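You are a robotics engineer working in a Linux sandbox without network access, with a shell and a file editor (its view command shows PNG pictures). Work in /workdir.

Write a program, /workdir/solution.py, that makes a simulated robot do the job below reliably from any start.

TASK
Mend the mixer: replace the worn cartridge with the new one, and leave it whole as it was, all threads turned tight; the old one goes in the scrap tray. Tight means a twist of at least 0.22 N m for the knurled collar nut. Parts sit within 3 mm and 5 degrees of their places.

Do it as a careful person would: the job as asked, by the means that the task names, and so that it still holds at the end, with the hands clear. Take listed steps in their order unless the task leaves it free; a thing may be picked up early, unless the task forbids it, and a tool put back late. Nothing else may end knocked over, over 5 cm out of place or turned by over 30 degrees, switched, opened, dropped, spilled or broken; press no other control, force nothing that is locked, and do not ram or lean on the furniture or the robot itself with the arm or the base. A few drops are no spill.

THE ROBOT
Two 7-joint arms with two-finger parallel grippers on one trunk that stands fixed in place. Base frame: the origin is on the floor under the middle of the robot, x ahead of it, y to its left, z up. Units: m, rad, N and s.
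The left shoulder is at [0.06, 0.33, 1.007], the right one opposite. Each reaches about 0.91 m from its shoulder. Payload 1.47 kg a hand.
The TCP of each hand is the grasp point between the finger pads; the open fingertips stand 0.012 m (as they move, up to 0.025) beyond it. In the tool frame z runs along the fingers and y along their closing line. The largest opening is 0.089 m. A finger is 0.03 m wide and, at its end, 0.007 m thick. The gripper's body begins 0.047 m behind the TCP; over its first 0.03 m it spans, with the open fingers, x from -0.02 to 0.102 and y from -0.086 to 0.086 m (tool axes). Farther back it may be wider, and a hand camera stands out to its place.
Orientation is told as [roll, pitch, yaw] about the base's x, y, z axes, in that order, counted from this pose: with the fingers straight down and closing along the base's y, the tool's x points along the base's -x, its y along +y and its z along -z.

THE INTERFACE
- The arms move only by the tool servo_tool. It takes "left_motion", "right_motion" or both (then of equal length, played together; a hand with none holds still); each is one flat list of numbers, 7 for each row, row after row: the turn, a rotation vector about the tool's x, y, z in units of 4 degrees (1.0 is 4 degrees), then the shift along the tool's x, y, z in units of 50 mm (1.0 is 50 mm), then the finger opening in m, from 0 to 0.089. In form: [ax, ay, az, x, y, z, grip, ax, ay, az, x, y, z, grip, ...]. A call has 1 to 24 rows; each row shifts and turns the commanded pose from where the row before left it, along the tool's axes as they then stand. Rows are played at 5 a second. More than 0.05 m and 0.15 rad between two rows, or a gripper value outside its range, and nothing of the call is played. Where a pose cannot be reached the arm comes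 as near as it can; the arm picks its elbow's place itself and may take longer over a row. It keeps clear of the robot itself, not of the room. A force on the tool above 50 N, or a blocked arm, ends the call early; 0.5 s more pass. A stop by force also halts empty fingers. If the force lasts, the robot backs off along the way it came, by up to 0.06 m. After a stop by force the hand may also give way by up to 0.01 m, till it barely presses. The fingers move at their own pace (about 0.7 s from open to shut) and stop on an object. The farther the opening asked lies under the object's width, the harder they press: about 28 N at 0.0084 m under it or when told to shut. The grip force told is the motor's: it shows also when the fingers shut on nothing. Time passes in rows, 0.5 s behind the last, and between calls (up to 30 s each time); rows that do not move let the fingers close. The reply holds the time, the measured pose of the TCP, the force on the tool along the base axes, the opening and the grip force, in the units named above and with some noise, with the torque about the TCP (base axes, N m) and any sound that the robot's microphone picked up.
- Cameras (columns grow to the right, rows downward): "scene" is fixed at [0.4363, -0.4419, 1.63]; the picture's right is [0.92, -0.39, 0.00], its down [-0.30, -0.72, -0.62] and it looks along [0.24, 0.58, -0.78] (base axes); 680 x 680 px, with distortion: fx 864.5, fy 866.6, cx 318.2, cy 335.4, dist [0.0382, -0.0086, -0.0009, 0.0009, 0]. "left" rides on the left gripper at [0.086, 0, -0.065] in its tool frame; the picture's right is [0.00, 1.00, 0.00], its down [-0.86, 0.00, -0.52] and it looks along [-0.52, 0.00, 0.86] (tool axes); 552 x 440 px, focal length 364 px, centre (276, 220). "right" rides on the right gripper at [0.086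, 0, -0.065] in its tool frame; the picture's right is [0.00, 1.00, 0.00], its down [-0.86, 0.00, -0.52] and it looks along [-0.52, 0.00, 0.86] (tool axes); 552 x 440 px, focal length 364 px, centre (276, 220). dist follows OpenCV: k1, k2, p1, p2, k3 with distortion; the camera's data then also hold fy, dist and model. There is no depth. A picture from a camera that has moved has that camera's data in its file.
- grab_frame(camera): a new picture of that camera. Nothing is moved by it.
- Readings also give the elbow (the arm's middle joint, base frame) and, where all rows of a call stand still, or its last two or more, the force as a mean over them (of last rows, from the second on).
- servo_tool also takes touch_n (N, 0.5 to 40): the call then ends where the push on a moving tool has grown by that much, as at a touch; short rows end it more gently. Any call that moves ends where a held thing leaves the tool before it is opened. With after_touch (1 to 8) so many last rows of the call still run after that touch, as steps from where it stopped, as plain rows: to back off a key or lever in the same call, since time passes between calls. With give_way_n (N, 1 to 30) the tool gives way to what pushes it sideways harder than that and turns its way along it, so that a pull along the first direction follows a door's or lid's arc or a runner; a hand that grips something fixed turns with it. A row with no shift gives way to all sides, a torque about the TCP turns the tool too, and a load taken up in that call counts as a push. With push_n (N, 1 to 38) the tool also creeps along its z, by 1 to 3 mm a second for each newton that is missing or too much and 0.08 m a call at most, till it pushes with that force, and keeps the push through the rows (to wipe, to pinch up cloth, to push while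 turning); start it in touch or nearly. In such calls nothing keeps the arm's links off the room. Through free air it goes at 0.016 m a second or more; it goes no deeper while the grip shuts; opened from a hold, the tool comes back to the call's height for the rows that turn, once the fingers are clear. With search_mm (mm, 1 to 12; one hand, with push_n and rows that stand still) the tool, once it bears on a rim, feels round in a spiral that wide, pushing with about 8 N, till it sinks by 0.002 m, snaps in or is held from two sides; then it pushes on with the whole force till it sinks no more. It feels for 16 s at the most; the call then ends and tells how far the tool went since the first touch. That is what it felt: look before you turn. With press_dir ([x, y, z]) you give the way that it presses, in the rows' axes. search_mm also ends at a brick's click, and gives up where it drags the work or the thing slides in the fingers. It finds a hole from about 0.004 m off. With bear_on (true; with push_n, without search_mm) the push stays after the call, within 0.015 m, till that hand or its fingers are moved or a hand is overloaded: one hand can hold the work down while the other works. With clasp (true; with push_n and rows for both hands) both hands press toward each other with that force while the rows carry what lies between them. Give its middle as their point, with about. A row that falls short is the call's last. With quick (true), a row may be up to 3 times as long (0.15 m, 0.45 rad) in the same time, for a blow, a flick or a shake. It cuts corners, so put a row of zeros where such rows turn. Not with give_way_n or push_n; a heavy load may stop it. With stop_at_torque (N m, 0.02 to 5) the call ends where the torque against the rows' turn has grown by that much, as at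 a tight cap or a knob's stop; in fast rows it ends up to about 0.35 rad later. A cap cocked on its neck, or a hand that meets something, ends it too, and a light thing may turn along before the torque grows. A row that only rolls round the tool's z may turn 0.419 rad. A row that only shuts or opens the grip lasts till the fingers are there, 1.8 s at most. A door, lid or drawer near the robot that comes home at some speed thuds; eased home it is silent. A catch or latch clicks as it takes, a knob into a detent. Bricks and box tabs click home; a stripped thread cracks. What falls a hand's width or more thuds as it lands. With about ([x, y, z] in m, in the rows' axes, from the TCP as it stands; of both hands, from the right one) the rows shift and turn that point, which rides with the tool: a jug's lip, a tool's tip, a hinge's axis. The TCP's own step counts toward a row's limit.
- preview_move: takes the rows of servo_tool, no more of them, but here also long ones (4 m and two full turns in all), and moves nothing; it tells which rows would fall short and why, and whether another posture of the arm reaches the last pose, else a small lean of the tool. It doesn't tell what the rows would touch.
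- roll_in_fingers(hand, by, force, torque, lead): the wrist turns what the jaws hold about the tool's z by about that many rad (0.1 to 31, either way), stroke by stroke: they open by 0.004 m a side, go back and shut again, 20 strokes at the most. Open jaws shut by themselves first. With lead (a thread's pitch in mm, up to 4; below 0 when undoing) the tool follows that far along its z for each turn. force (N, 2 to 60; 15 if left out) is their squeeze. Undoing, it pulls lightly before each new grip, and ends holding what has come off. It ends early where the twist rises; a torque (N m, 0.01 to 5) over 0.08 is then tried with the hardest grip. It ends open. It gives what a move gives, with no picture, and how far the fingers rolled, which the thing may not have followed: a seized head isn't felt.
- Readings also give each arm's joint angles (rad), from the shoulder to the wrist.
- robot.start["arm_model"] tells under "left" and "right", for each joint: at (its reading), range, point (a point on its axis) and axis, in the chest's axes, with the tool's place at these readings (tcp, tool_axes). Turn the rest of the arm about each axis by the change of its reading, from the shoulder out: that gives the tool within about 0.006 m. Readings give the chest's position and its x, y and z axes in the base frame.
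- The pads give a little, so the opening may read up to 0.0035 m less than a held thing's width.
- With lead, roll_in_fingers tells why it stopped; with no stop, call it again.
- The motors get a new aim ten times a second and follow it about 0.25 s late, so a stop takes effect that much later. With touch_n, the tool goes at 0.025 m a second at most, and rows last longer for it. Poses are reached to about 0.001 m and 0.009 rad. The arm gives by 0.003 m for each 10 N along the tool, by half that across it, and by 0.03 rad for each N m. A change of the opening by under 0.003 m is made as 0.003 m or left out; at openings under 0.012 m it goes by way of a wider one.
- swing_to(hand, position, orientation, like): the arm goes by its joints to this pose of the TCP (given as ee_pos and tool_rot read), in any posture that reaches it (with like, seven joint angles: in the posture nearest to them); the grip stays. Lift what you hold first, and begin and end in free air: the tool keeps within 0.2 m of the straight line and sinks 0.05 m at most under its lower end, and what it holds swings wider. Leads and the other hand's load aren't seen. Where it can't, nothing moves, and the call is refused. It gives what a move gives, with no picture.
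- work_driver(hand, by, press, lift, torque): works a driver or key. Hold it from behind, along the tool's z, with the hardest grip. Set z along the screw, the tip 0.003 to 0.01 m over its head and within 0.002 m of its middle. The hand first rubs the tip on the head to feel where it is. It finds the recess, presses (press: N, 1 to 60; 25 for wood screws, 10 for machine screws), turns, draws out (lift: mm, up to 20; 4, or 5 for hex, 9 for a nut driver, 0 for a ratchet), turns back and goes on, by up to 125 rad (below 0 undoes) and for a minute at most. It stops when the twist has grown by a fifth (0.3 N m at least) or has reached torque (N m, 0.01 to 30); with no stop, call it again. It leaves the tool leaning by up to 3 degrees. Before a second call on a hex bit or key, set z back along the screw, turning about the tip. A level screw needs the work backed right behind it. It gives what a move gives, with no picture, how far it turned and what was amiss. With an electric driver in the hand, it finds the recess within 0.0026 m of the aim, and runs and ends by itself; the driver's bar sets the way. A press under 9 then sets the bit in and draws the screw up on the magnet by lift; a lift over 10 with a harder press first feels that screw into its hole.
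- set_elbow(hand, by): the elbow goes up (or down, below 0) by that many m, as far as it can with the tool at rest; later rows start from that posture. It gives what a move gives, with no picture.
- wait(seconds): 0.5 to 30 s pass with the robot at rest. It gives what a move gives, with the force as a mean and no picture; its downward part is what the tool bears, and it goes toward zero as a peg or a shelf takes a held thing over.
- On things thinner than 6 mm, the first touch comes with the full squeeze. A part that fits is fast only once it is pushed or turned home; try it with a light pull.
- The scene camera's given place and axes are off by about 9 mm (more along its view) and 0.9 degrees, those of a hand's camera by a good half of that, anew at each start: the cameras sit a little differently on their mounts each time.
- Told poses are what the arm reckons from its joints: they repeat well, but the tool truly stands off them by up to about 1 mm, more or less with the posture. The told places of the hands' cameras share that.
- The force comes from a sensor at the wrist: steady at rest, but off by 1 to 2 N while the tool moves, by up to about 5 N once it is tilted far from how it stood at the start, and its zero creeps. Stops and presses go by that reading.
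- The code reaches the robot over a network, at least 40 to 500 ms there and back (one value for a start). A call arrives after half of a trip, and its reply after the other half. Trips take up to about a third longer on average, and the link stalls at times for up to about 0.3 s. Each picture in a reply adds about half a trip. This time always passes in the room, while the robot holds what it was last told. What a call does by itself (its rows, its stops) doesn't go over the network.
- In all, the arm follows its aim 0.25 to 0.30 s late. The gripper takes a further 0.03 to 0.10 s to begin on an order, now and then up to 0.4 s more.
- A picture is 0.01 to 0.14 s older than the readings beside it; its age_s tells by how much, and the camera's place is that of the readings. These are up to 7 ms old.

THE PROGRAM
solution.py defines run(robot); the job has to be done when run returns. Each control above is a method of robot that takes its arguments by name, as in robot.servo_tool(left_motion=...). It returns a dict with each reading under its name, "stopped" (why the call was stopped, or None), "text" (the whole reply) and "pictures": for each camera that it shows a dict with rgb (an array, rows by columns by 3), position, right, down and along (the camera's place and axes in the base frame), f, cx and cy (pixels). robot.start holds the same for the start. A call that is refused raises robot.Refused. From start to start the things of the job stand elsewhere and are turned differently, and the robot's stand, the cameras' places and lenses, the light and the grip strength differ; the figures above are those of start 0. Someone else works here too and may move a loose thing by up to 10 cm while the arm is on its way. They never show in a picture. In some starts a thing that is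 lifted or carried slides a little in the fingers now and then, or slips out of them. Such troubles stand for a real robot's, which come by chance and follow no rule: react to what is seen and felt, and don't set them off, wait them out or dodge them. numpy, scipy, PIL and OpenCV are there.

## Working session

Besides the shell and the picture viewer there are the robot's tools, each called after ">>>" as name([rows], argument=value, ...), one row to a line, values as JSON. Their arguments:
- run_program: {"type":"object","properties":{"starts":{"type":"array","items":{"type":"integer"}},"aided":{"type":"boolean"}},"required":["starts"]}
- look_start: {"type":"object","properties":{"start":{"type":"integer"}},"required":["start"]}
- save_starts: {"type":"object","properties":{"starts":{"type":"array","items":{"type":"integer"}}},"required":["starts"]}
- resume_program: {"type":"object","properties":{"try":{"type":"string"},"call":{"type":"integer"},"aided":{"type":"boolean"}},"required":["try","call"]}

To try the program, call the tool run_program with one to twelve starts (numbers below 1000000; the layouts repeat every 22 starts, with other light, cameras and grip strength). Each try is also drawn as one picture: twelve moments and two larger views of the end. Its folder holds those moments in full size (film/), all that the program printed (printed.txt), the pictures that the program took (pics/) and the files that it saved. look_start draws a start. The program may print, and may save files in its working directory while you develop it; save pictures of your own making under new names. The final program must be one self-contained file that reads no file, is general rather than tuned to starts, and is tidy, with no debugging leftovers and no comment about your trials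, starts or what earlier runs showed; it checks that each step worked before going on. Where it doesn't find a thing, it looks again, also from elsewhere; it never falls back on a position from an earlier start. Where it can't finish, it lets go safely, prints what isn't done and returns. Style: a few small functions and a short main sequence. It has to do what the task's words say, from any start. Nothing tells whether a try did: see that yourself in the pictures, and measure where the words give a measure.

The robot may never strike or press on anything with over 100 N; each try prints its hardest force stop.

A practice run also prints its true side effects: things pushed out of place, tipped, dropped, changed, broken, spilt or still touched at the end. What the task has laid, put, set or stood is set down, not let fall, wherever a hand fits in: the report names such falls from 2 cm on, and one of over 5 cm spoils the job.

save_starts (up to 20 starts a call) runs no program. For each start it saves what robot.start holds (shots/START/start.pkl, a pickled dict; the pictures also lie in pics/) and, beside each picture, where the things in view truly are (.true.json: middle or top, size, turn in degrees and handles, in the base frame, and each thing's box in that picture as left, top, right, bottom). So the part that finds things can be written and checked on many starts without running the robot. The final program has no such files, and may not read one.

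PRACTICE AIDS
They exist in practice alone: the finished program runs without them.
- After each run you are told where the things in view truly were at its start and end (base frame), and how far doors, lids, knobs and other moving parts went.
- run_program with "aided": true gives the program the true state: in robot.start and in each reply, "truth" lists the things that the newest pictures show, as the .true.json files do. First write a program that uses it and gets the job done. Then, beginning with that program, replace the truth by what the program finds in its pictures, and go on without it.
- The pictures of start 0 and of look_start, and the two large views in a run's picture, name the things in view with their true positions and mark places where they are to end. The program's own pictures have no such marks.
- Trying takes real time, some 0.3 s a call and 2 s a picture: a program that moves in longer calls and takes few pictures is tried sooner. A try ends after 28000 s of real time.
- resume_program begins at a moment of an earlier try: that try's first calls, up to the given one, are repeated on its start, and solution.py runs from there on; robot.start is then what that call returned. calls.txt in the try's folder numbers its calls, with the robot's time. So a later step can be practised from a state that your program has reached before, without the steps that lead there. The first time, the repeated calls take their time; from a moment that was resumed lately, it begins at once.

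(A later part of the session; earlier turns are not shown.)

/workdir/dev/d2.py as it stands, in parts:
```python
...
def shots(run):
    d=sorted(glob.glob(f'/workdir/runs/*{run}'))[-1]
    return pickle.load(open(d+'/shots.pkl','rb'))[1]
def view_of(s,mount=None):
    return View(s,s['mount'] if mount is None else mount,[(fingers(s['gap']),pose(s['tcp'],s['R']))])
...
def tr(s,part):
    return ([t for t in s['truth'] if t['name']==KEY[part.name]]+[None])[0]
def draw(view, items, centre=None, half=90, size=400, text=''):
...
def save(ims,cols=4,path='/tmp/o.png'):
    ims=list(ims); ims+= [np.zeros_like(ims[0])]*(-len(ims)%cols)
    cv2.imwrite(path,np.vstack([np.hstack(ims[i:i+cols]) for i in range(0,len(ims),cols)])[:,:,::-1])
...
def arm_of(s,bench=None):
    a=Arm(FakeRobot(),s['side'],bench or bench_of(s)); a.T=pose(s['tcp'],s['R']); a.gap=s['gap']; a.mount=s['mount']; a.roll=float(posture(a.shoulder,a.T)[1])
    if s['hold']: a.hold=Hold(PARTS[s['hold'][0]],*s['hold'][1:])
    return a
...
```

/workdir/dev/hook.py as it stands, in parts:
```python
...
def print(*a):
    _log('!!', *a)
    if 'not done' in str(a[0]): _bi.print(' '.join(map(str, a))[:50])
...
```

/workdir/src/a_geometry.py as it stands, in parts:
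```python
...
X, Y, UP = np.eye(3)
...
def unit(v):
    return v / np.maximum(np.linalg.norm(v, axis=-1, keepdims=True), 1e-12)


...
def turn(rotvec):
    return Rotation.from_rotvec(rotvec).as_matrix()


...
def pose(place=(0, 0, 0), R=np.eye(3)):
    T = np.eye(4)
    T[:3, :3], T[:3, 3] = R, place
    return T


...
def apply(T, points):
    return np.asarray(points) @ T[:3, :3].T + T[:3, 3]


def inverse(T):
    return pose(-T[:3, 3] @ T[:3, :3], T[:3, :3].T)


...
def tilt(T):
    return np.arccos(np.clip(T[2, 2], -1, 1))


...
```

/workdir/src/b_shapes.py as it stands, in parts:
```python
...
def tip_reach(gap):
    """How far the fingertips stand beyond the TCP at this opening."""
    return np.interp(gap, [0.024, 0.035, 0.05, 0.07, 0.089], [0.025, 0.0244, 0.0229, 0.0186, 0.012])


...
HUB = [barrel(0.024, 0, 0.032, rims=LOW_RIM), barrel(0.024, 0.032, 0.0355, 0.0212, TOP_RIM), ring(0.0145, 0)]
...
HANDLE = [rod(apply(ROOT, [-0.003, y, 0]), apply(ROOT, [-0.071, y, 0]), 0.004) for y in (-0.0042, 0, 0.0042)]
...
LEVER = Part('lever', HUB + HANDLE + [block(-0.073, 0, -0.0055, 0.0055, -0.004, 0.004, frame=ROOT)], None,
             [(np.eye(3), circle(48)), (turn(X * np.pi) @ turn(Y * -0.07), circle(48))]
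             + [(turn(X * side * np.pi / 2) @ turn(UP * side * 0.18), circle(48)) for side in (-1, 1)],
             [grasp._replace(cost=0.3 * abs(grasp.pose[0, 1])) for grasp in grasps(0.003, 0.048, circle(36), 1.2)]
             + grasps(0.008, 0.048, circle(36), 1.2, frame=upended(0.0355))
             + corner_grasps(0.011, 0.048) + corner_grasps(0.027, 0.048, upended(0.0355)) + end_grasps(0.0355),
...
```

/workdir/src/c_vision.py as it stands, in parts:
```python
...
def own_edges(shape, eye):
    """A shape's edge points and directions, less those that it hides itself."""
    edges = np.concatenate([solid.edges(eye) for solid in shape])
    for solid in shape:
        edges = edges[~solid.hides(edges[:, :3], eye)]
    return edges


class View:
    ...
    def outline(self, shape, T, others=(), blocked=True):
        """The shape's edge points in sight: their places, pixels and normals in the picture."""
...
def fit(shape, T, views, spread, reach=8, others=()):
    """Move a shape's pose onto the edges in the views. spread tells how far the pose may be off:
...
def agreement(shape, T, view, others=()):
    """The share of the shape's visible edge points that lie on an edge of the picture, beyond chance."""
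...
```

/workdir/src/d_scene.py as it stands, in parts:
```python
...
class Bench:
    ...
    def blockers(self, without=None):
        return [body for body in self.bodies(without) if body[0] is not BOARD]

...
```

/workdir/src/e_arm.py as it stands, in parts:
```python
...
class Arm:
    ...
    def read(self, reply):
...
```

```bash
cd /workdir; cat src/c_vision.py src/d_scene.py
```

```text
# ---------------------------------------------------------------- seeing

def own_edges(shape, eye):
    """A shape's edge points and directions, less those that it hides itself."""
    edges = np.concatenate([solid.edges(eye) for solid in shape])
    for solid in shape:
        edges = edges[~solid.hides(edges[:, :3], eye)]
    return edges


class View:
    """One picture of a hand camera, with its edges and the fingers that hide part of it."""

    def __init__(self, picture, mount, blockers):
        self.picture, self.blockers = picture, blockers
        self.rgb = np.ascontiguousarray(picture['rgb'])
        self.size = np.array(self.rgb.shape[1::-1])
        self.K = np.array([[picture['f'], 0, picture['cx'] - 0.5],
                           [0, picture.get('fy', picture['f']), picture['cy'] - 0.5], [0, 0, 1.0]])
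        if 'dist' in picture:
            self.rgb = cv2.undistort(self.rgb, self.K, np.array(picture['dist'], float))
        self.smooth = cv2.GaussianBlur(self.rgb.astype(np.float32) / 255, (0, 0), 0.8)
        lab = cv2.cvtColor(self.smooth, cv2.COLOR_RGB2Lab)
        gx, gy = (cv2.Scharr(lab, cv2.CV_32F, dx, 1 - dx) / 32 for dx in (1, 0))
        self.tensor = np.dstack([(gx * gx).sum(2), (gx * gy).sum(2), (gy * gy).sum(2)])
        self.grain = 8 * np.percentile(self.tensor[..., 0] + self.tensor[..., 2], 30) + 0.1
        self.chamfer = None
        self.remount(mount)

    def remount(self, mount):
        """Correct the told camera pose by a turn and a shift in the camera's own axes."""
        told = Rotation.from_matrix([self.picture[k] for k in ('right', 'down', 'along')]).as_matrix()
        self.axes = turn(mount[:3]) @ told
        self.eye = np.array(self.picture['position']) + mount[3:] @ told

    def project(self, points):
        p = (points - self.eye) @ (self.K @ self.axes).T
        return p[..., :2] / np.maximum(p[..., 2:], 1e-3)

    def rays(self, pixels):
        pixels = np.asarray(pixels, float)
        return unit(np.concatenate([pixels, np.ones_like(pixels[..., :1])], -1) @ np.linalg.inv(self.K).T @ self.axes)

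    def on_level(self, pixels, z):
        rays = self.rays(pixels)
        return self.eye + rays * (z - self.eye[2]) / np.minimum(rays[..., 2:], -0.05)

    def outline(self, shape, T, others=(), blocked=True):
        """The shape's edge points in sight: their places, pixels and normals in the picture."""
        edges = own_edges(shape, apply(inverse(T), self.eye))
        points, ways = apply(T, edges[:, :3]), edges[:, 3:] @ T[:3, :3].T
        pixels = self.project(points)
        shows = np.all((pixels > 3) & (pixels < self.size - 4), axis=1)
        for solids, frame in [*self.blockers, *others] if blocked else ():
            local, eye = apply(inverse(frame), points), apply(inverse(frame), self.eye)
            for solid in solids:
                shows &= ~solid.hides(local, eye)
        step = self.project(points + 1e-4 * ways) - pixels
        return points[shows], pixels[shows], unit(step[shows, ::-1] * [1, -1])

    def edges_across(self, pixels, normals, reach):
        """Offsets and weights of the picture's edges that cross the normals, within reach pixels."""
        steps = np.arange(-reach - 1, reach + 2.0)
        at = (pixels[:, None] + normals[:, None] * steps[:, None]).astype(np.float32)
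        xx, xy, yy = cv2.remap(self.tensor, at[..., 0], at[..., 1], cv2.INTER_LINEAR).transpose(2, 0, 1)
        nx, ny = normals.T[:, :, None]
        across = (nx * nx * xx + 2 * nx * ny * xy + ny * ny * yy).clip(1e-9)
        weights = ((across - 4 * (xx + yy - across)) / (xx + yy + self.grain)).clip(0)[:, 1:-1]
        before, here, after = (np.sqrt(across[:, i:len(steps) - 2 + i]) for i in range(3))
        is_peak = (here >= before) & (here > after)
        refined = 0.5 * (before - after) / np.minimum(before - 2 * here + after, -1e-9)
        return steps[1:-1] + np.where(is_peak, refined, 0), weights * is_peak

    def nearness(self):
        """For eight directions, how much nearer each pixel lies to an edge of that direction than is usual there."""
        if self.chamfer is None:
            xx, xy, yy = self.tensor.transpose(2, 0, 1)
            angle, strength = 0.5 * np.arctan2(2 * xy, xx - yy), xx + yy
            rows, columns = np.indices(angle.shape, dtype=np.float32)
            is_edge = strength > self.grain
            for side in (-1, 1):
                is_edge &= strength >= cv2.remap(strength, columns + side * np.cos(angle), rows + side * np.sin(angle), cv2.INTER_LINEAR)
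            maps = []
            for direction in circle(8):
                others = ~(is_edge & (np.abs(wrap(2 * angle - direction)) < 0.65))
                near = np.exp(-0.5 * (cv2.distanceTransform(others.astype(np.uint8), cv2.DIST_L2, 3) / 2.5) ** 2)
                maps.append(np.pad(near - 0.8 * cv2.GaussianBlur(near, (0, 0), 9), 100))
            self.chamfer = np.array(maps)
        return self.chamfer

    def coloured(self, colour):
        return colour(*self.smooth.transpose(2, 0, 1)) > 1

    def speckled(self):
        """Where the picture has fine edges in all directions, as on granite."""
        shade = np.log(self.smooth.mean(2) + 0.05)
        gx, gy = (cv2.Scharr(shade, cv2.CV_32F, dx, 1 - dx) / 32 for dx in (1, 0))
        xx, xy, yy = (cv2.GaussianBlur(product, (0, 0), 3) for product in (gx * gx, gx * gy, gy * gy))
        fine = (xx + yy) / 2 - np.hypot((xx - yy) / 2, xy)
        return cv2.blur((fine > 0.12 * np.percentile(fine, 99)).astype(np.float32), (17, 17)) > 0.8


def blobs(mask, most=4):
    """The middles of a mask's largest patches."""
    mask = cv2.morphologyEx(mask.astype(np.uint8), cv2.MORPH_OPEN, np.ones((3, 3)))
    _, _, stats, middles = cv2.connectedComponentsWithStats(cv2.dilate(mask, np.ones((7, 7))))
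    areas = stats[1:, cv2.CC_STAT_AREA]
    return [middles[1 + i] for i in np.argsort(-areas)[:most] if areas[i] > 150]


def match(pieces, T, view, width):
    """Slide the outline of a shape's pieces over the picture by up to width pixels; give the best score and pose."""
    outlines = [view.outline(piece, T, blocked=False) for piece in pieces]
    if min(len(points) for points, _, _ in outlines) < 30:
        return -1.0, T
    maps, scores = view.nearness(), 0
    for _, pixels, normals in outlines:
        (weights, directions), (columns, rows) = balanced(normals), pixels.round().astype(int).T + 100
        scores += sum(weight * maps[d, r - width:r + width + 1:2, c - width:c + width + 1:2]
                      for weight, d, r, c in zip(weights.astype(np.float32), directions, rows, columns))
    shift = 2 * np.array(np.unravel_index(scores.argmax(), scores.shape)[::-1]) - width
    middle = outlines[0][0].mean(0)
    return scores.max(), pose(view.on_level(view.project(middle) + shift, middle[2]) - middle) @ T


def fit(shape, T, views, spread, reach=8, others=()):
    """Move a shape's pose onto the edges in the views. spread tells how far the pose may be off:
    (turns, shifts) about and along the axes of the base, or of the frame given as third item."""
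    frame = spread[2] if len(spread) > 2 else np.eye(3)
    prior = np.diag(1 / np.r_[np.ones(3) * spread[0], np.ones(3) * spread[1]] ** 2)
    middle = np.concatenate([solid.corners for solid in shape]).mean(0)
    moved = np.zeros(6)
    for reach in (reach, max(3, reach // 2), 3, 2):
        centre, found = apply(T, middle), []
        for view in views:
            points, pixels, normals = view.outline(shape, T, others)
            if len(points):
                ways = [np.cross(axis, points - centre) for axis in frame.T] + list(frame.T)
                slopes = [((view.project(points + 1e-5 * way) - pixels) * normals).sum(1) / 1e-5 for way in ways]
                found.append((np.array(slopes).T, *view.edges_across(pixels, normals, reach)))
        if not found:
            break
        slopes, offsets, weights = (np.concatenate(part) for part in zip(*found))
        step = np.zeros(6)
        for blur in np.geomspace(reach / 2, max(0.7, reach / 5), 8):
            near = weights * np.exp(-0.5 * ((offsets - (slopes @ step)[:, None]) / blur) ** 2)
            trusted = slopes.T / (near.sum(1) + 0.3) / (2 * blur) ** 2
            step = np.linalg.solve(trusted * near.sum(1) @ slopes + prior, trusted @ (near * offsets).sum(1) - prior @ moved)
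        T = pose(centre + frame @ step[3:], turn(frame @ step[:3])) @ pose(-centre) @ T
        moved += step
    return T


def balanced(normals):
    """Weights that add up to one and keep long straight edges from outvoting the rest."""
    directions = np.round(bearing(normals) / (np.pi / 8)).astype(int) % 8
    weights = 1 / (np.bincount(directions, minlength=8)[directions] + len(normals) / 32)
    return weights / weights.sum(), directions


def agreement(shape, T, view, others=()):
    """The share of the shape's visible edge points that lie on an edge of the picture, beyond chance."""
    _, pixels, normals = view.outline(shape, T, others)
    if len(pixels) < 25:
        return 0.0
    offsets, weights = view.edges_across(pixels, normals, 10)
    hits = [(weights * np.exp(-0.5 * ((offsets - at) / 1.2) ** 2)).max(1) @ balanced(normals)[0] for at in (0, -8, -5, 5, 8)]
    whole = len(own_edges(shape, apply(inverse(T), view.eye)))
    return (hits[0] - np.mean(hits[1:])) * min(1, len(pixels) / (0.6 * whole))


def ray_gaps(a, b, pixels_a, pixels_b):
    """By how many pixels the rays through matched points of two views miss each other."""
    rays_a, rays_b, base = a.rays(pixels_a), b.rays(pixels_b), unit(b.eye - a.eye)
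    across_a, across_b = np.cross(base, rays_a), np.cross(base, rays_b)
    return a.K[0, 0] * (across_a * rays_b).sum(1) / np.sqrt((across_a ** 2 + across_b ** 2).sum(1))


def calibrate(views, known=()):
    """Find how a camera really sits on its mount, from the points that its views share with each other and with known views."""
    sift = cv2.SIFT_create(1200, contrastThreshold=0.02)
    everything = [*known, *views]
    features = [sift.detectAndCompute(cv2.cvtColor(view.rgb, cv2.COLOR_RGB2GRAY), None) for view in everything]
    pairs = []
    for i, j in itertools.combinations(range(len(everything)), 2):
        (keys_a, marks_a), (keys_b, marks_b) = features[i], features[j]
        if j < len(known) or min(len(keys_a), len(keys_b)) < 8:
            continue
        good = [m for m, n in cv2.BFMatcher().knnMatch(marks_a, marks_b, k=2) if m.distance < 0.75 * n.distance]
        if len(good) >= 8:
            a = np.array([keys_a[m.queryIdx].pt for m in good]) - 0.25
            b = np.array([keys_b[m.trainIdx].pt for m in good]) - 0.25
            keep = (np.abs(ray_gaps(everything[i], everything[j], a, b)) < 30) & (np.linalg.norm(a - b, axis=1) > 2)
            pairs.append((everything[i], everything[j], a[keep], b[keep]))

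    def misfit(mount):
        for view in views:
            view.remount(mount)
        return np.concatenate([mount * 30] + [ray_gaps(*pair) for pair in pairs])

    mount = np.zeros(6)
    for scale in (4, 1.5, 0.5):
        mount = least_squares(misfit, mount, loss='cauchy', f_scale=scale, x_scale=0.01).x
    misfit(mount)
    return mount


def meeting_point(views, pixels):
    """The point nearest to the rays through these pixels, and how far it lies from them."""
    across = [np.eye(3) - np.outer(view.rays(p), view.rays(p)) for view, p in zip(views, pixels)]
    point = np.linalg.lstsq(sum(across), sum(A @ view.eye for A, view in zip(across, views)), rcond=None)[0]
    return point, max(np.linalg.norm(A @ (point - view.eye)) for A, view in zip(across, views))


# ---------------------------------------------------------------- what is known of the bench

class Setback(Exception):
    """A step did not work out; it may be tried again."""


class OutOfReach(Setback):
    """An arm cannot see a thing or cannot get at it."""


class Bench:
    """The mixer's frame and the poses of the loose things that are at rest, as they were last seen."""

    def __init__(self, free_above):
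        self.free_above, self.free_depth, self.tap, self.views = free_above, 0.145, None, []
        self.places, self.hints, self.taken, self.untouched = {}, {}, [], {LEVER, NUT, WORN}

    def note(self, part, T):
        """A part was seen at T; so the table is free at least as far back as that."""
        self.places[part] = T
        self.free_depth = max(self.free_depth, apply(inverse(self.tap) @ T, part.corners)[:, 0].max() + 0.005)

    def bodies(self, without=None):
        if self.tap is None:
            return []
        return [(MIXER, self.tap), (BOARD, self.tap)] + [(p.shape, T) for p, T in self.places.items() if p is not without]

    def blockers(self, without=None):
        return [body for body in self.bodies(without) if body[0] is not BOARD]

    def clearance(self, hands, balls, without=None):
        """How far a set of balls stays from everything, for each of many hand poses."""
        points = balls[..., :3] @ hands[..., :3, :3].swapaxes(-1, -2) + hands[..., None, :3, 3]
        if self.tap is None:
            return (points[..., 2] - self.free_above - balls[..., 3]).min(-1)
        room = [(TABLE, self.tap), (LEAFLET, self.tap @ pose(X * self.free_depth))]
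        return (distance(self.bodies(without) + room, points) - balls[..., 3]).min(-1)

    def level(self, point):
        """The height of the surface under a point."""
        x, y, _ = apply(inverse(self.tap), point)
        floors = [(SLAB, self.tap), (BOARD[0], self.tap), (BOARD[1], self.tap)]
        floors += [(TRAY.shape[0], self.places[TRAY])] if TRAY in self.places else []
        tops = [T[2, 3] + solid.corners[:, 2].max() for solid, T in floors
                if solid.distance(np.r_[apply(inverse(T), point)[:2], solid.corners[:, 2].mean()]) < 0]
        return max(tops + [self.tap[2, 3]])

    def cruise_level(self, without=None):
        """A height above everything that may stand about, also if someone has moved it."""
        if self.tap is None:
            return self.free_above
        loose = [height for part, height in [(NEW, 0.1), (LEVER, 0.07), (NUT, 0.06)] if part is not without and not self.on_axis(part)]
        return self.tap[2, 3] + max(loose, default=0.035)

    def seat(self, part, spin=0.0, above=0.0):
        return self.tap @ pose(UP * (part.seat + above)) @ yawed(spin)

    def on_axis(self, part):
        """Whether the part sits somewhere on the mixer's column."""
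        if part not in self.places or part.seat is None:
            return False
        x, y, z = apply(inverse(self.tap), self.places[part][:3, 3])
        return np.hypot(x, y) < 0.012 and z > 0.1

    def above_seat(self, part, T=None):
        return (self.places[part] if T is None else T)[2, 3] - self.tap[2, 3] - part.seat

    def lose(self, part, point):
        self.places.pop(part, None)
        self.hints[part] = np.r_[point[:2], self.level(point) + 0.02]

    def guesses(self, part, view):
        """Poses of a part that might explain a picture, likely kinds first, in batches."""
        if part in self.places:
            yield [self.places[part]]
        coloured = [(pixel, 60 if part is TRAY else 24) for pixel in blobs(view.coloured(part.colour))] if part.colour else []
        anywhere = [((u, v), 70) for u in np.linspace(70, view.size[0] - 70, 4) for v in np.linspace(70, view.size[1] - 90, 3)]
        anywhere += [(view.project(apply(self.tap, [0, y, SLAB_TOP + 0.02])), 70) for y in (-0.06, 0.06)]
        for spots, rests in itertools.product([coloured] if part in (NEW, TRAY) else [coloured, anywhere], part.rests):
            found = []
            for (pixel, width), rest in itertools.product(spots, rests):
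                T = self.lay(part, rest, view, pixel)
                if T is not None:
                    score, T = match(part.pieces, T, view, width)
                    found.append((score, rest, view.project(apply(T, part.middle))))
            found.sort(key=lambda entry: -entry[0])
            laid = [self.lay(part, rest, view, pixel) for _, rest, pixel in found[:8]]
            yield [T for T in laid if T is not None]
        if part.seat is not None:
            spin = bearing(self.places[part][:3, 0]) if part in self.places else 0
            yield [self.seat(part, angle, above) for above in (0.002, 0.008, 0.014, 0.024)
                   for angle in (circle(24) if part is LEVER else (spin, spin + np.pi / 4))]

    def lay(self, part, rest, view, pixel):
        """Lay a part down so that its middle shows at this pixel; None if that is off the table."""
        height = apply(rest, part.middle)[2]
        for level in self.tap[2, 3] + np.array([SLAB_TOP, HOLDER_TOP, BOARD_TOP + 0.004, BOARD_TOP, 0]):
            point = view.on_level(pixel, level + height)
            if self.level(point) > level - 0.002:
                break
        x, y, _ = apply(inverse(self.tap), point)
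        return pose([*point[:2], level]) @ rest if -0.25 < x < 0.3 and abs(y) < 0.7 else None

    def refit(self, part, T, views, reach=8):
        """Fit a resting part's pose to the views. Gives the pose and its support."""
        T = fit(part.shape, T, views, ([0.08, 0.08, 0.2], [0.01, 0.01, 0.002 * len(views)]), reach, self.blockers(part))
        return T, self.support(part, T, views)

    def support(self, part, T, views):
        """How well the views bear out a pose; every piece of the part has to show in every view."""
        others = self.blockers(part) + [(HUB, T)] * (part is LEVER)
        shares = np.array([[agreement(piece, T, view, others) * self.colour_fits(part, T, view) for piece in part.pieces] for view in views])
        shares = shares.clip(0.005)
        return min(np.exp(np.log(shares).mean()), 3 * shares.min())

    def find_handle(self, T, views):
        """Turn the lever about its hub to where the views show its handle."""
        turns = [T @ flip @ yawed(spin) for flip in (np.eye(4), upended(0.0355)) for spin in circle(120)]
        turns = [T for T in turns if apply(T, LEVER.corners)[:, 2].min() > self.tap[2, 3] - 0.008]
        others = self.blockers(LEVER) + [(HUB, T)]
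        turns.sort(key=lambda T: -sum(agreement(HANDLE, T, view, others) for view in views))
        return turns[:2]

    def ranked(self, part, guesses, views):
        """The guesses fitted to the views, each with its support, best first."""
        fits = [self.refit(part, T, views) for T in guesses]
        if part is LEVER and fits:
            hub = max((T for T, _ in fits), key=lambda T: sum(agreement(HUB, T, view) for view in views))
            fits += [self.refit(part, T, views) for T in self.find_handle(hub, views)]
        return sorted(fits, key=lambda entry: -entry[1])

    def colour_fits(self, part, T, view):
        _, pixels, _ = view.outline(part.shape, T, self.blockers(part))
        if len(pixels) == 0:
            return False
        columns, rows = (0.85 * pixels + 0.15 * pixels.mean(0)).astype(int).T
        inside = view.smooth[rows, columns].T
        if part.colour:
            return (part.colour(*inside) > 0.75).mean() > 0.2
        return max((colour(*inside) > 1).mean() for colour in (blue, gold)) < 0.45

    def candidates(self, part, view):
        """The poses that a single view supports, best first."""
        found = []
        for batch in self.guesses(part, view):
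            found += self.ranked(part, batch, [view])
            if any(support > SURE for _, support in found):
                break
        best = []
        for T, support in sorted(found, key=lambda entry: -entry[1]):
            if support > FAINT and all(np.abs(T - other)[:3, 2:].max() > 0.01 for other in best):
                best.append(T)
        return best[:4]
```

```bash
cd /workdir; dev/lg _start75 200 | head -40; echo; cat dev/d2.py; cat dev/ed.py
```

```text
58 survey[8] tap [0.6806 0.1706 0.7397] -0.1 mount [-1.4 1.1 -4.9 1.9 -4.6 -7.3] ['lever', 'collar nut', 'worn cartridge', 'new cartridge', 'scrap tray'] cpu8.2
72 touch_top[8] 0.194 -0.2 tapz 0.7397 abs -0.5 
88 ~ heard: pop 
95 take[8] l p[0.6813 0.1702 0.96 ] lean1 roll-0.26/-0.25 g0.0480 
96 inspect[9] lever true [0.645, 0.168, 0.954] y-88 t4 err [ 2.5 2.9 -25.9] y-89 t44 in hand [-33.7 0. 31.8] sup 0.33 
96 !! the lever cannot be brought to its place as it is held
97 inspect[10] lever true [0.645, 0.168, 0.954] y-88 t4 err [ 2.7 3. -26.7] y-89 t46 in hand [-33.5 -0. 32.6] sup 0.36 
97 !! the lever cannot be brought to its place as it is held
98 inspect[11] lever true [0.645, 0.168, 0.954] y-88 t4 err [ 1.4 3. -27.1] y-89 t45 in hand [-34.8 -0. 33. ] sup 0.34 
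98 !! the lever cannot be brought to its place as it is held
99 inspect[12] lever true [0.645, 0.168, 0.954] y-88 t4 err [ 1.2 3. -27.8] y-90 t46 in hand [-35. 0. 33.7] sup 0.32 
99 !! the lever cannot be brought to its place as it is held
101 inspect[13] lever true [0.645, 0.168, 0.954] y-88 t4 err [ 0. 3. -24.7] y-89 t41 in hand [-36.2 -0. 30.6] sup 0.26 
101 !! the lever cannot be brought to its place as it is held
102 inspect[14] lever true [0.645, 0.168, 0.954] y-88 t4 err [ 1.6 2.9 -26.4] y-89 t45 in hand [-34.6 0. 32.3] sup 0.33 
102 !! the lever cannot be brought to its place as it is held
103 inspect[15] lever true [0.645, 0.168, 0.954] y-88 t4 err [ 1.3 2.9 -27.4] y-90 t46 in hand [-34.9 0. 33.3] sup 0.34 
107 release[15] l p[0.6808 0.1693 0.9886] lean1 roll-0.26/-0.25 g0.0624 
111 !! not done: taking the lever off, unscrewing the collar nut, drawing the left arm back, looking with the right hand, scrapping the worn cartridge, drawing the right arm back, fitting the new cart
111 END cpu 14

import sys,os,pickle,time,glob
for f in sorted(glob.glob('/workdir/src/[a-g]_*.py')): exec(compile(open(f).read(),os.path.basename(f),'exec'))
np.set_printoptions(precision=4, suppress=True, linewidth=200)
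PARTS={p.name:p for p in (LEVER,NUT,NEW,WORN,TRAY)}
KEY={'lever': 'tap lever', 'collar nut': 'knurled collar nut', 'new cartridge': 'new cartridge', 'worn cartridge': 'worn cartridge', 'scrap tray': 'scrap tray'}
def shots(run):
    d=sorted(glob.glob(f'/workdir/runs/*{run}'))[-1]
    return pickle.load(open(d+'/shots.pkl','rb'))[1]
def view_of(s,mount=None):
    return View(s,s['mount'] if mount is None else mount,[(fingers(s['gap']),pose(s['tcp'],s['R']))])
def bench_of(s):
    b=Bench(1.007); b.tap=s['tap']; b.places={PARTS[k]:v for k,v in s['places'].items()}; return b
def tr(s,part):
    return ([t for t in s['truth'] if t['name']==KEY[part.name]]+[None])[0]
def draw(view, items, centre=None, half=90, size=400, text=''):
    if centre is None: c=view.size/2; half=view.size[0]/2
    else: c = view.project(np.asarray(centre)) if len(centre)==3 else centre
    zoom=size/2/half
    A = np.array([[zoom, 0, zoom * (half - c[0])], [0, zoom, zoom * (half - c[1])]])
    im = cv2.warpAffine(view.rgb, A, (size,) * 2, flags=cv2.INTER_CUBIC if zoom>1 else cv2.INTER_AREA)
    for model, T in items:
        _, px, n = view.outline(model, T)
        for p in px @ A[:, :2].T + A[:, 2]:
            x,y=int(round(p[0])), int(round(p[1]))
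            if 0<=x<size and 0<=y<size: im[y,x]=(0,255,0)
            if zoom>1.5: cv2.circle(im, (x,y), 1, (0, 255, 0), -1)
    cv2.putText(im,text,(3,14),0,0.45,(255,255,0),1)
    return im
def save(ims,cols=4,path='/tmp/o.png'):
    ims=list(ims); ims+= [np.zeros_like(ims[0])]*(-len(ims)%cols)
    cv2.imwrite(path,np.vstack([np.hstack(ims[i:i+cols]) for i in range(0,len(ims),cols)])[:,:,::-1])
class FakeRobot:
    def __init__(s):
        s.start=pickle.load(open(sorted(glob.glob('/workdir/shots/*/start.pkl'))[0],'rb'))
def arm_of(s,bench=None):
    a=Arm(FakeRobot(),s['side'],bench or bench_of(s)); a.T=pose(s['tcp'],s['R']); a.gap=s['gap']; a.mount=s['mount']; a.roll=float(posture(a.shoulder,a.T)[1])
    if s['hold']: a.hold=Hold(PARTS[s['hold'][0]],*s['hold'][1:])
    return a
def fk(q,side='left',_st=[]):
    if not _st: _st.append(FakeRobot().start)
    st=_st[0]; m=st['arm_model'][side]; T=np.eye(4)
    for a,p,ax,at in zip(q,m['point'],m['axis'],m['at']):
        T=T@pose(p,turn(np.array(ax)*(a-at)))@pose(-np.array(p))
    return pose(st['chest position'])@T@pose(m['tcp'],np.array(m['tool_axes']).T)
def sub(f, old, new, count=1):
    p = '/workdir/src/' + [n for n in __import__('os').listdir('/workdir/src') if n.startswith(f)][0]
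    s = open(p).read()
    assert s.count(old) >= 1, ('missing', old[:60])
    assert count == 0 or s.count(old) == count, ('ambiguous', old[:60], s.count(old))
    open(p, 'w').write(s.replace(old, new))
def between(f, start, end, new):
    p = '/workdir/src/' + [n for n in __import__('os').listdir('/workdir/src') if n.startswith(f)][0]
    s = open(p).read(); i = s.index(start); j = s.index(end, i + 1) if end else len(s)
    open(p, 'w').write(s[:i] + new + s[j:])
```

```bash
cd /workdir; cat > dev/i1.py <<'E'
exec(open('/workdir/dev/d2.py').read())
ims=[]
for run,k in (('_start75',9),('_start76',9),('_start74',9),('_start77',9)):
    S=shots(run); s=S[k]; v=view_of(s); a=arm_of(s)
    T=a.T@a.hold.pose
    print(run,s['tag'],a.hold.pose[:3,3].round(4),apply(a.hold.pose,LEVER.middle).round(4),agreement(LEVER.shape,T,v),agreement(HUB,T,v),agreement(HANDLE,T,v,[(HUB,T)]))
    T2=a.T@S[k+1]['hold'][2-1] if S[k+1]['hold'] else T
    ims+=[draw(v,[(LEVER.shape,T)],centre=np.array([276,260]),half=170),draw(v,[(LEVER.shape,T2)],centre=np.array([276,260]),half=170)]
save(ims)
E
python3 dev/i1.py
```

```text
_start75 inspect:g [0.0002 0.     0.026 ] [-0.035   0.0001  0.0038] 0.0784623400382839 0.12632436746163705 0.0
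_start76 inspect:g [-0.0001  0.      0.0263] [-0.0354 -0.0001  0.0042] 0.05428187601497785 0.0936362361258368 0.0
_start74 inspect:g [ 0.0002 -0.      0.0258] [-0.0352 -0.      0.0038] 0.29532757042606633 0.4601394081154517 0.0
_start77 inspect:g [-0.0064 -0.      0.026 ] [-0.0367  0.     -0.0025] 0.18051797261220318 0.28824644013884054 0.0
```

View /tmp/o.png

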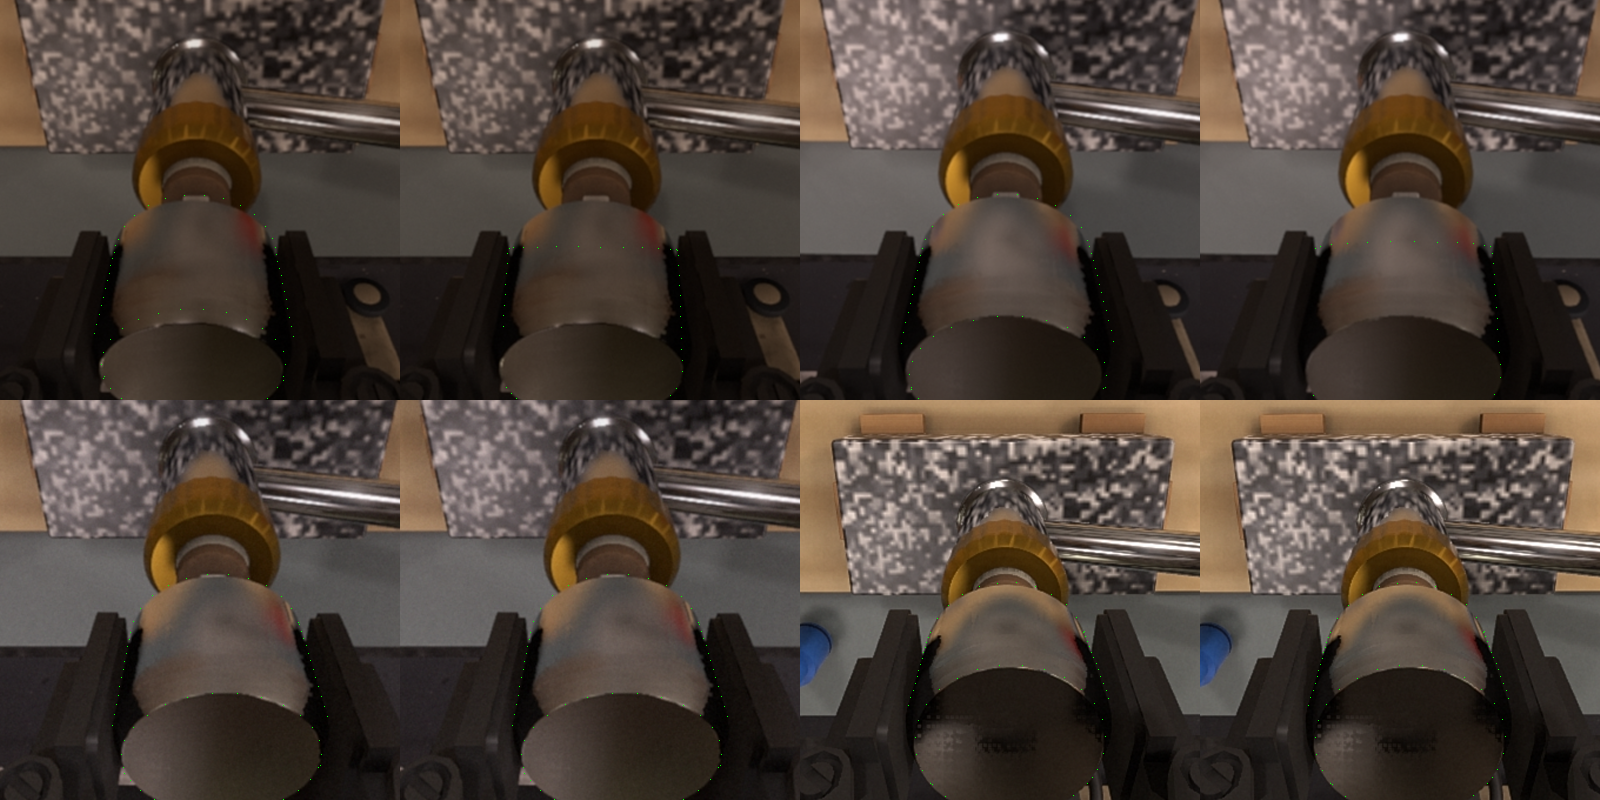

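```bash
cd /workdir; grep -n -A8 "^LEVER = " src_v1/b_shapes.py; diff <(grep -A22 "^def inspect" src_v1/f_skills.py) <(grep -A22 "^def inspect" src/f_skills.py); cat > dev/i2.py <<'E'
exec(open('/workdir/dev/d2.py').read())
for run,k in (('_start75',9),('_start76',9)):
    S=shots(run); s=S[k]; view=view_of(s); arm=arm_of(s)
    part, held, width = arm.hold
    others, R = arm.bench.blockers(), arm.T[:3, :3]
    down, pivot = unit(-UP + R[:, 1] * R[2, 1]), arm.T @ pose(UP * (tip_reach(width) - 0.008))
    spread = ([0.05, 0.15, 0.1], [0.004, 0.001, 0.004], R)
    print(tr(s,LEVER), s['mount'], s['gap'])
    for swing, slide in itertools.product([0,-0.2,0.2,-0.7,0.7], [0,0.003,0.006]):
        guess = pose(down * slide) @ pivot @ pose(R=turn(Y * swing)) @ inverse(pivot) @ arm.T @ held
        T = fit(part.shape, guess, [view], spread, 10, others)
        print(swing,slide,round(agreement(part.shape, T, view, others),2),round(agreement(HUB, T, view, others),2),np.degrees(tilt(T)).round(),((apply(T,part.middle)-tr(s,LEVER)['centre'])*1000).round(1), len(view.outline(part.shape,T,others)[0]), len(own_edges(part.shape,apply(inverse(T),view.eye))))
E
python3 dev/i2.py; grep -h "inspect" runs/0{27,28,29,30}*/log.txt | grep lever | awk '{print $(NF)}' | sort -n | awk '{a[NR]=$1} END{print NR, a[int(NR*.05)], a[int(NR*.25)], a[int(NR*.5)], a[int(NR*.9)]}'
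```

```text
127:LEVER = Part('lever', [barrel(0.024, 0, 0.032, rims=LOW_RIM), barrel(0.024, 0.032, 0.0355, 0.0212, TOP_RIM),
128-                       block(-0.073, 0, -0.0055, 0.0055, -0.004, 0.004, frame=HANDLE),
129-                       *(rod(apply(HANDLE, [0, y, 0]), apply(HANDLE, [-0.071, y, 0]), 0.004) for y in (-0.0042, 0.0042))],
130-             None, [(np.eye(3), circle(48)), (turn(X * np.pi) @ turn(Y * -0.07), circle(48))]
131-             + [(turn(X * side * np.pi / 2) @ turn(UP * side * 0.18), circle(48)) for side in (-1, 1)],
132-             grasps(0.003, 0.048, np.add.outer([0, np.pi], [-0.4, -0.2, 0, 0.2, 0.4]).ravel(), 1.2),
133-             seat=0.159, clear_at=STEM_TOP + 0.008, let_go_at=0.001, in_at=0.007, spins=[0.0])
134-NUT = Part('collar nut', [barrel(0.0253, 0, 0.0195, rims=LOW_RIM), barrel(0.0253, 0.0195, 0.024, 0.0215, TOP_RIM),
135-                          ring(0.0133, 0.024), ring(0.0215, 0)],
{'name': 'tap lever', 'centre': [0.645, 0.168, 0.954], 'size': [0.048, 0.12, 0.044], 'yaw': -88.0, 'tilt': 4, 'foot_top_z': [0.928, 0.981]} [-0.0014  0.0011 -0.0049  0.0019 -0.0047 -0.0071] 0.048
0 0 0.26 0.42 3.0 [0.1 2.5 0.1] 58 159
0 0.003 0.27 0.44 4.0 [ 0.1  2.5 -0. ] 59 159
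0 0.006 0.02 0.03 1.0 [ 0.7  2.7 -2.8] 71 161
-0.2 0 0.11 0.19 7.0 [2.6 2.4 6.5] 58 161
-0.2 0.003 0.12 0.2 5.0 [2.  2.4 5.3] 58 161
-0.2 0.006 0.05 0.07 10.0 [2.5 2.4 1.4] 73 165
0.2 0 0.27 0.44 4.0 [ 0.   2.5 -0.1] 59 159
0.2 0.003 0.27 0.44 4.0 [ 0.   2.5 -0.2] 59 159
0.2 0.006 0.13 0.23 8.0 [-4.   2.7 -8.3] 60 159
-0.7 0 0.06 0.13 42.0 [18.8  2.2 20.6] 32 129
-0.7 0.003 0.06 0.13 41.0 [17.7  2.2 18.6] 34 129
-0.7 0.006 0.06 0.14 44.0 [14.9  2.3 15.5] 36 129
0.7 0 0.33 0.33 44.0 [  2.5   2.9 -25.9] 41 52
0.7 0.003 0.33 0.33 45.0 [  1.8   2.9 -26.6] 45 52
0.7 0.006 0.1 0.11 36.0 [  0.4   2.7 -28.8] 48 60
{'name': 'tap lever', 'centre': [0.644, 0.17, 0.957], 'size': [0.048, 0.12, 0.044], 'yaw': -90.0, 'tilt': 0, 'foot_top_z': [0.935, 0.979]} [-0.0013 -0.0019  0.0062 -0.0017 -0.0041 -0.0007] 0.048
0 0 0.29 0.5 1.0 [ 0.   1.9 -1.9] 56 161
0 0.003 0.29 0.5 1.0 [ 0.   1.9 -1.9] 56 161
0 0.006 0.02 0.03 2.0 [ 0.1  2.  -6.1] 62 161
-0.2 0 0.14 0.24 9.0 [2.1 1.9 3. ] 57 161
-0.2 0.003 0.14 0.24 7.0 [1.5 1.9 2. ] 57 161
-0.2 0.006 0.04 0.06 14.0 [ 2.3  2.  -0.1] 62 165
0.2 0 0.18 0.3 1.0 [-0.3  1.9 -3. ] 56 159
0.2 0.003 0.13 0.23 5.0 [-0.8  2.  -5.4] 56 159
0.2 0.006 0.15 0.21 5.0 [ -7.3   2.  -13.8] 67 159
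-0.7 0 0.03 0.08 42.0 [18.2  1.6 17.4] 28 129
-0.7 0.003 0.06 0.15 42.0 [17.1  1.4 14.7] 30 129
-0.7 0.006 0.07 0.15 45.0 [15.1  1.4 11.9] 34 129
0.7 0 0.34 0.34 40.0 [  1.1   2.4 -27.9] 30 50
0.7 0.003 0.46 0.46 42.0 [  1.5   2.4 -28.9] 30 50
0.7 0.006 0.08 0.08 37.0 [  0.3   2.5 -32.5] 41 52
169 0.21 0.31 0.38 0.52
```

```bash
cd /workdir; dev/lg _start78 170 | grep -v "^[0-9]* inspect\|grip_nut" | head -90; ls runs/030_start78
```

```text
62 survey[8] tap [0.6801 0.07 0.738 ] -0.0 mount [ 0.8 7.4 3.2 3.6 -1.8 -12.7] ['lever', 'collar nut', 'worn cartridge', 'new cartridge', 'scrap tray'] cpu6.4
74 touch_top[8] 0.194 1.1 tapz 0.7380 abs -0.9 
88 ~ heard: pop 
95 take[8] l p[0.6794 0.0695 0.9609] lean11 roll-0.48/-0.46 g0.0480 
99 ~ heard: thud 
99 DROP ('lever', False) row 7 [0.67 0.19 0.89]
102 !! the lever slipped out of the fingers
113 locate[11] lever true [0.632, 0.259, 0.767] y73 t177 err [ 0.4 -0.7 0.1] y-107 t177 sup [0.51, 0.63] cpu4.0
231 ~ heard: thud 
231 DROP ('collar nut', False) row 4 [0.66 0.16 0.92]
234 !! the collar nut slipped out of the fingers
242 locate[14] collar true [0.669, 0.136, 0.802] y-165 t0 err [-0.3 -0.2 0.2] y-90 t1 sup [0.58, 0.69] 
282 locate[19] scrap true [0.755, -0.162, 0.766] y-90 t0 err [-0.9 -0.5 2.8] y-90 t2 sup [0.4, 0.43] 
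282 next_stop[19] direct 
302 take[19] r p[0.6784 0.0695 0.9787] lean23 roll0.58/0.74 g0.0088 
320 release[20] r p[ 0.7419 -0.1589 0.8664] lean23 roll0.50/0.79 g0.0232 
330 locate[22] worn c true [0.756, -0.164, 0.793] y-105 t0 err [-1. 0.4 1.6] y-106 t1 sup [0.41, 0.41] 
345 locate[24] new ca true [0.729, 0.241, 0.789] y138 t0 err [-0. -0.1 0.2] y-39 t0 sup [0.5, 0.53] 
345 next_stop[24] direct 
362 take[25] l p[0.7291 0.2412 0.8212] lean0 roll-0.45/-0.49 g0.0344 
380 release[28] l p[0.68 0.0706 0.9722] lean0 roll-0.39/-0.39 g0.0483 
406 key_in[28] [[0.679, 0.07, 0.889], 90.0, 0] 
411 touch_top[28] 0.186 -0.1 tapz 0.7391 abs -1.0 
424 locate[30] collar true [0.669, 0.136, 0.802] y-165 t0 err [-0.7 0.5 1. ] y-91 t1 sup [0.51, 0.56] 
424 next_stop[30] direct 
447 take[31] l p[0.6683 0.1359 0.8372] lean1 roll-1.25/-1.32 g0.0509 
451 ~ heard: thud 
451 DROP ('collar nut', True) row 5 [0.67 0.11 0.99]
454 !! the collar nut slipped out of the fingers
462 locate[34] collar true [0.671, 0.131, 0.802] y-165 t0 err [ 0.4 -0.5 0.4] y-90 t1 sup [0.59, 0.66] 
462 next_stop[34] direct 
472 !! the fingers met something on their way to the collar nut
479 locate[37] collar true [0.671, 0.131, 0.802] y-165 t0 err [ 0.3 -0.3 0.2] y-90 t1 sup [0.55, 0.59] 
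479 next_stop[37] direct 
490 !! the fingers met something on their way to the collar nut
501 locate[40] collar true [0.671, 0.131, 0.802] y-165 t0 err [0.1 0.1 0.9] y-90 t1 sup [0.57, 0.58] 
501 next_stop[40] direct 
526 take[41] l p[0.6717 0.131 0.8379] lean12 roll-2.12/-2.22 g0.0504 
543 release[44] l p[0.679 0.078 0.9409] lean11 roll-2.03/-2.09 g0.0643 
676 tighten[44] True [[0.68, 0.069, 0.885], -180.0, 0] 
685 touch_top[44] 0.158 -0.0 tapz 0.7391 abs -0.9 
697 locate[46] lever true [0.632, 0.259, 0.767] y73 t177 err [-1.1 -0.4 2.8] y-106 t173 sup [0.54, 0.56] 
697 next_stop[46] stop 34 cpu7.2
722 take[47] l p[0.6669 0.2479 0.8057] lean5 roll0.49/0.58 g0.0480 
737 release[50] l p[0.6536 0.4337 0.8145] lean4 roll0.54/0.57 g0.0621 
746 locate[52] lever true [0.621, 0.431, 0.757] y90 t175 err [-0.6 -0.6 0.8] y-90 t174 sup [0.54, 0.6] 
746 next_stop[52] stop 24 cpu3.2
776 take[53] l p[0.6589 0.4281 0.7975] lean24 roll1.18/1.22 g0.0477 
792 release[56] l p[0.6212 0.5017 0.7823] lean71 roll2.42/2.49 g0.0616 
812 locate[58] lever true [0.621, 0.429, 0.758] y30 t90 err [-0.7 1. 8.1] y-59 t93 sup [0.33, 0.24] cpu19.7
812 next_stop[58] direct 
843 take[59] l p[0.6427 0.4593 0.8019] lean31 roll0.83/0.79 g0.0477 
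846 DROP ('lever', True) row 2 [0.65 0.38 0.82]
850 !! the lever slipped out of the fingers
859 locate[62] lever true [0.598, 0.432, 0.762] y-34 t0 err [-0.1 -0.1 -1. ] y-35 t2 sup [0.52, 0.54] cpu2.3
859 next_stop[62] direct 
878 take[63] l p[0.6184 0.4616 0.7879] lean11 roll-0.81/-0.97 g0.0480 
898 release[66] l p[0.6675 0.0701 0.9911] lean11 roll-0.50/-0.49 g0.0624 
909 touch_top[66] 0.194 1.2 tapz 0.7391 abs 0.3 
912 ~ heard: snap 
912 press_home[66] [[0.645, 0.069, 0.921], -88.0, 0] 
923 locate[68] lever true [0.645, 0.069, 0.921] y-88 t0 err [-0.1 -0.2 -0.2] y-88 t2 sup [0.43, 0.43] 
931 END cpu 66
calls.txt
film
film.png
log.txt
pics
printed.txt
shots.pkl
solution.py
```

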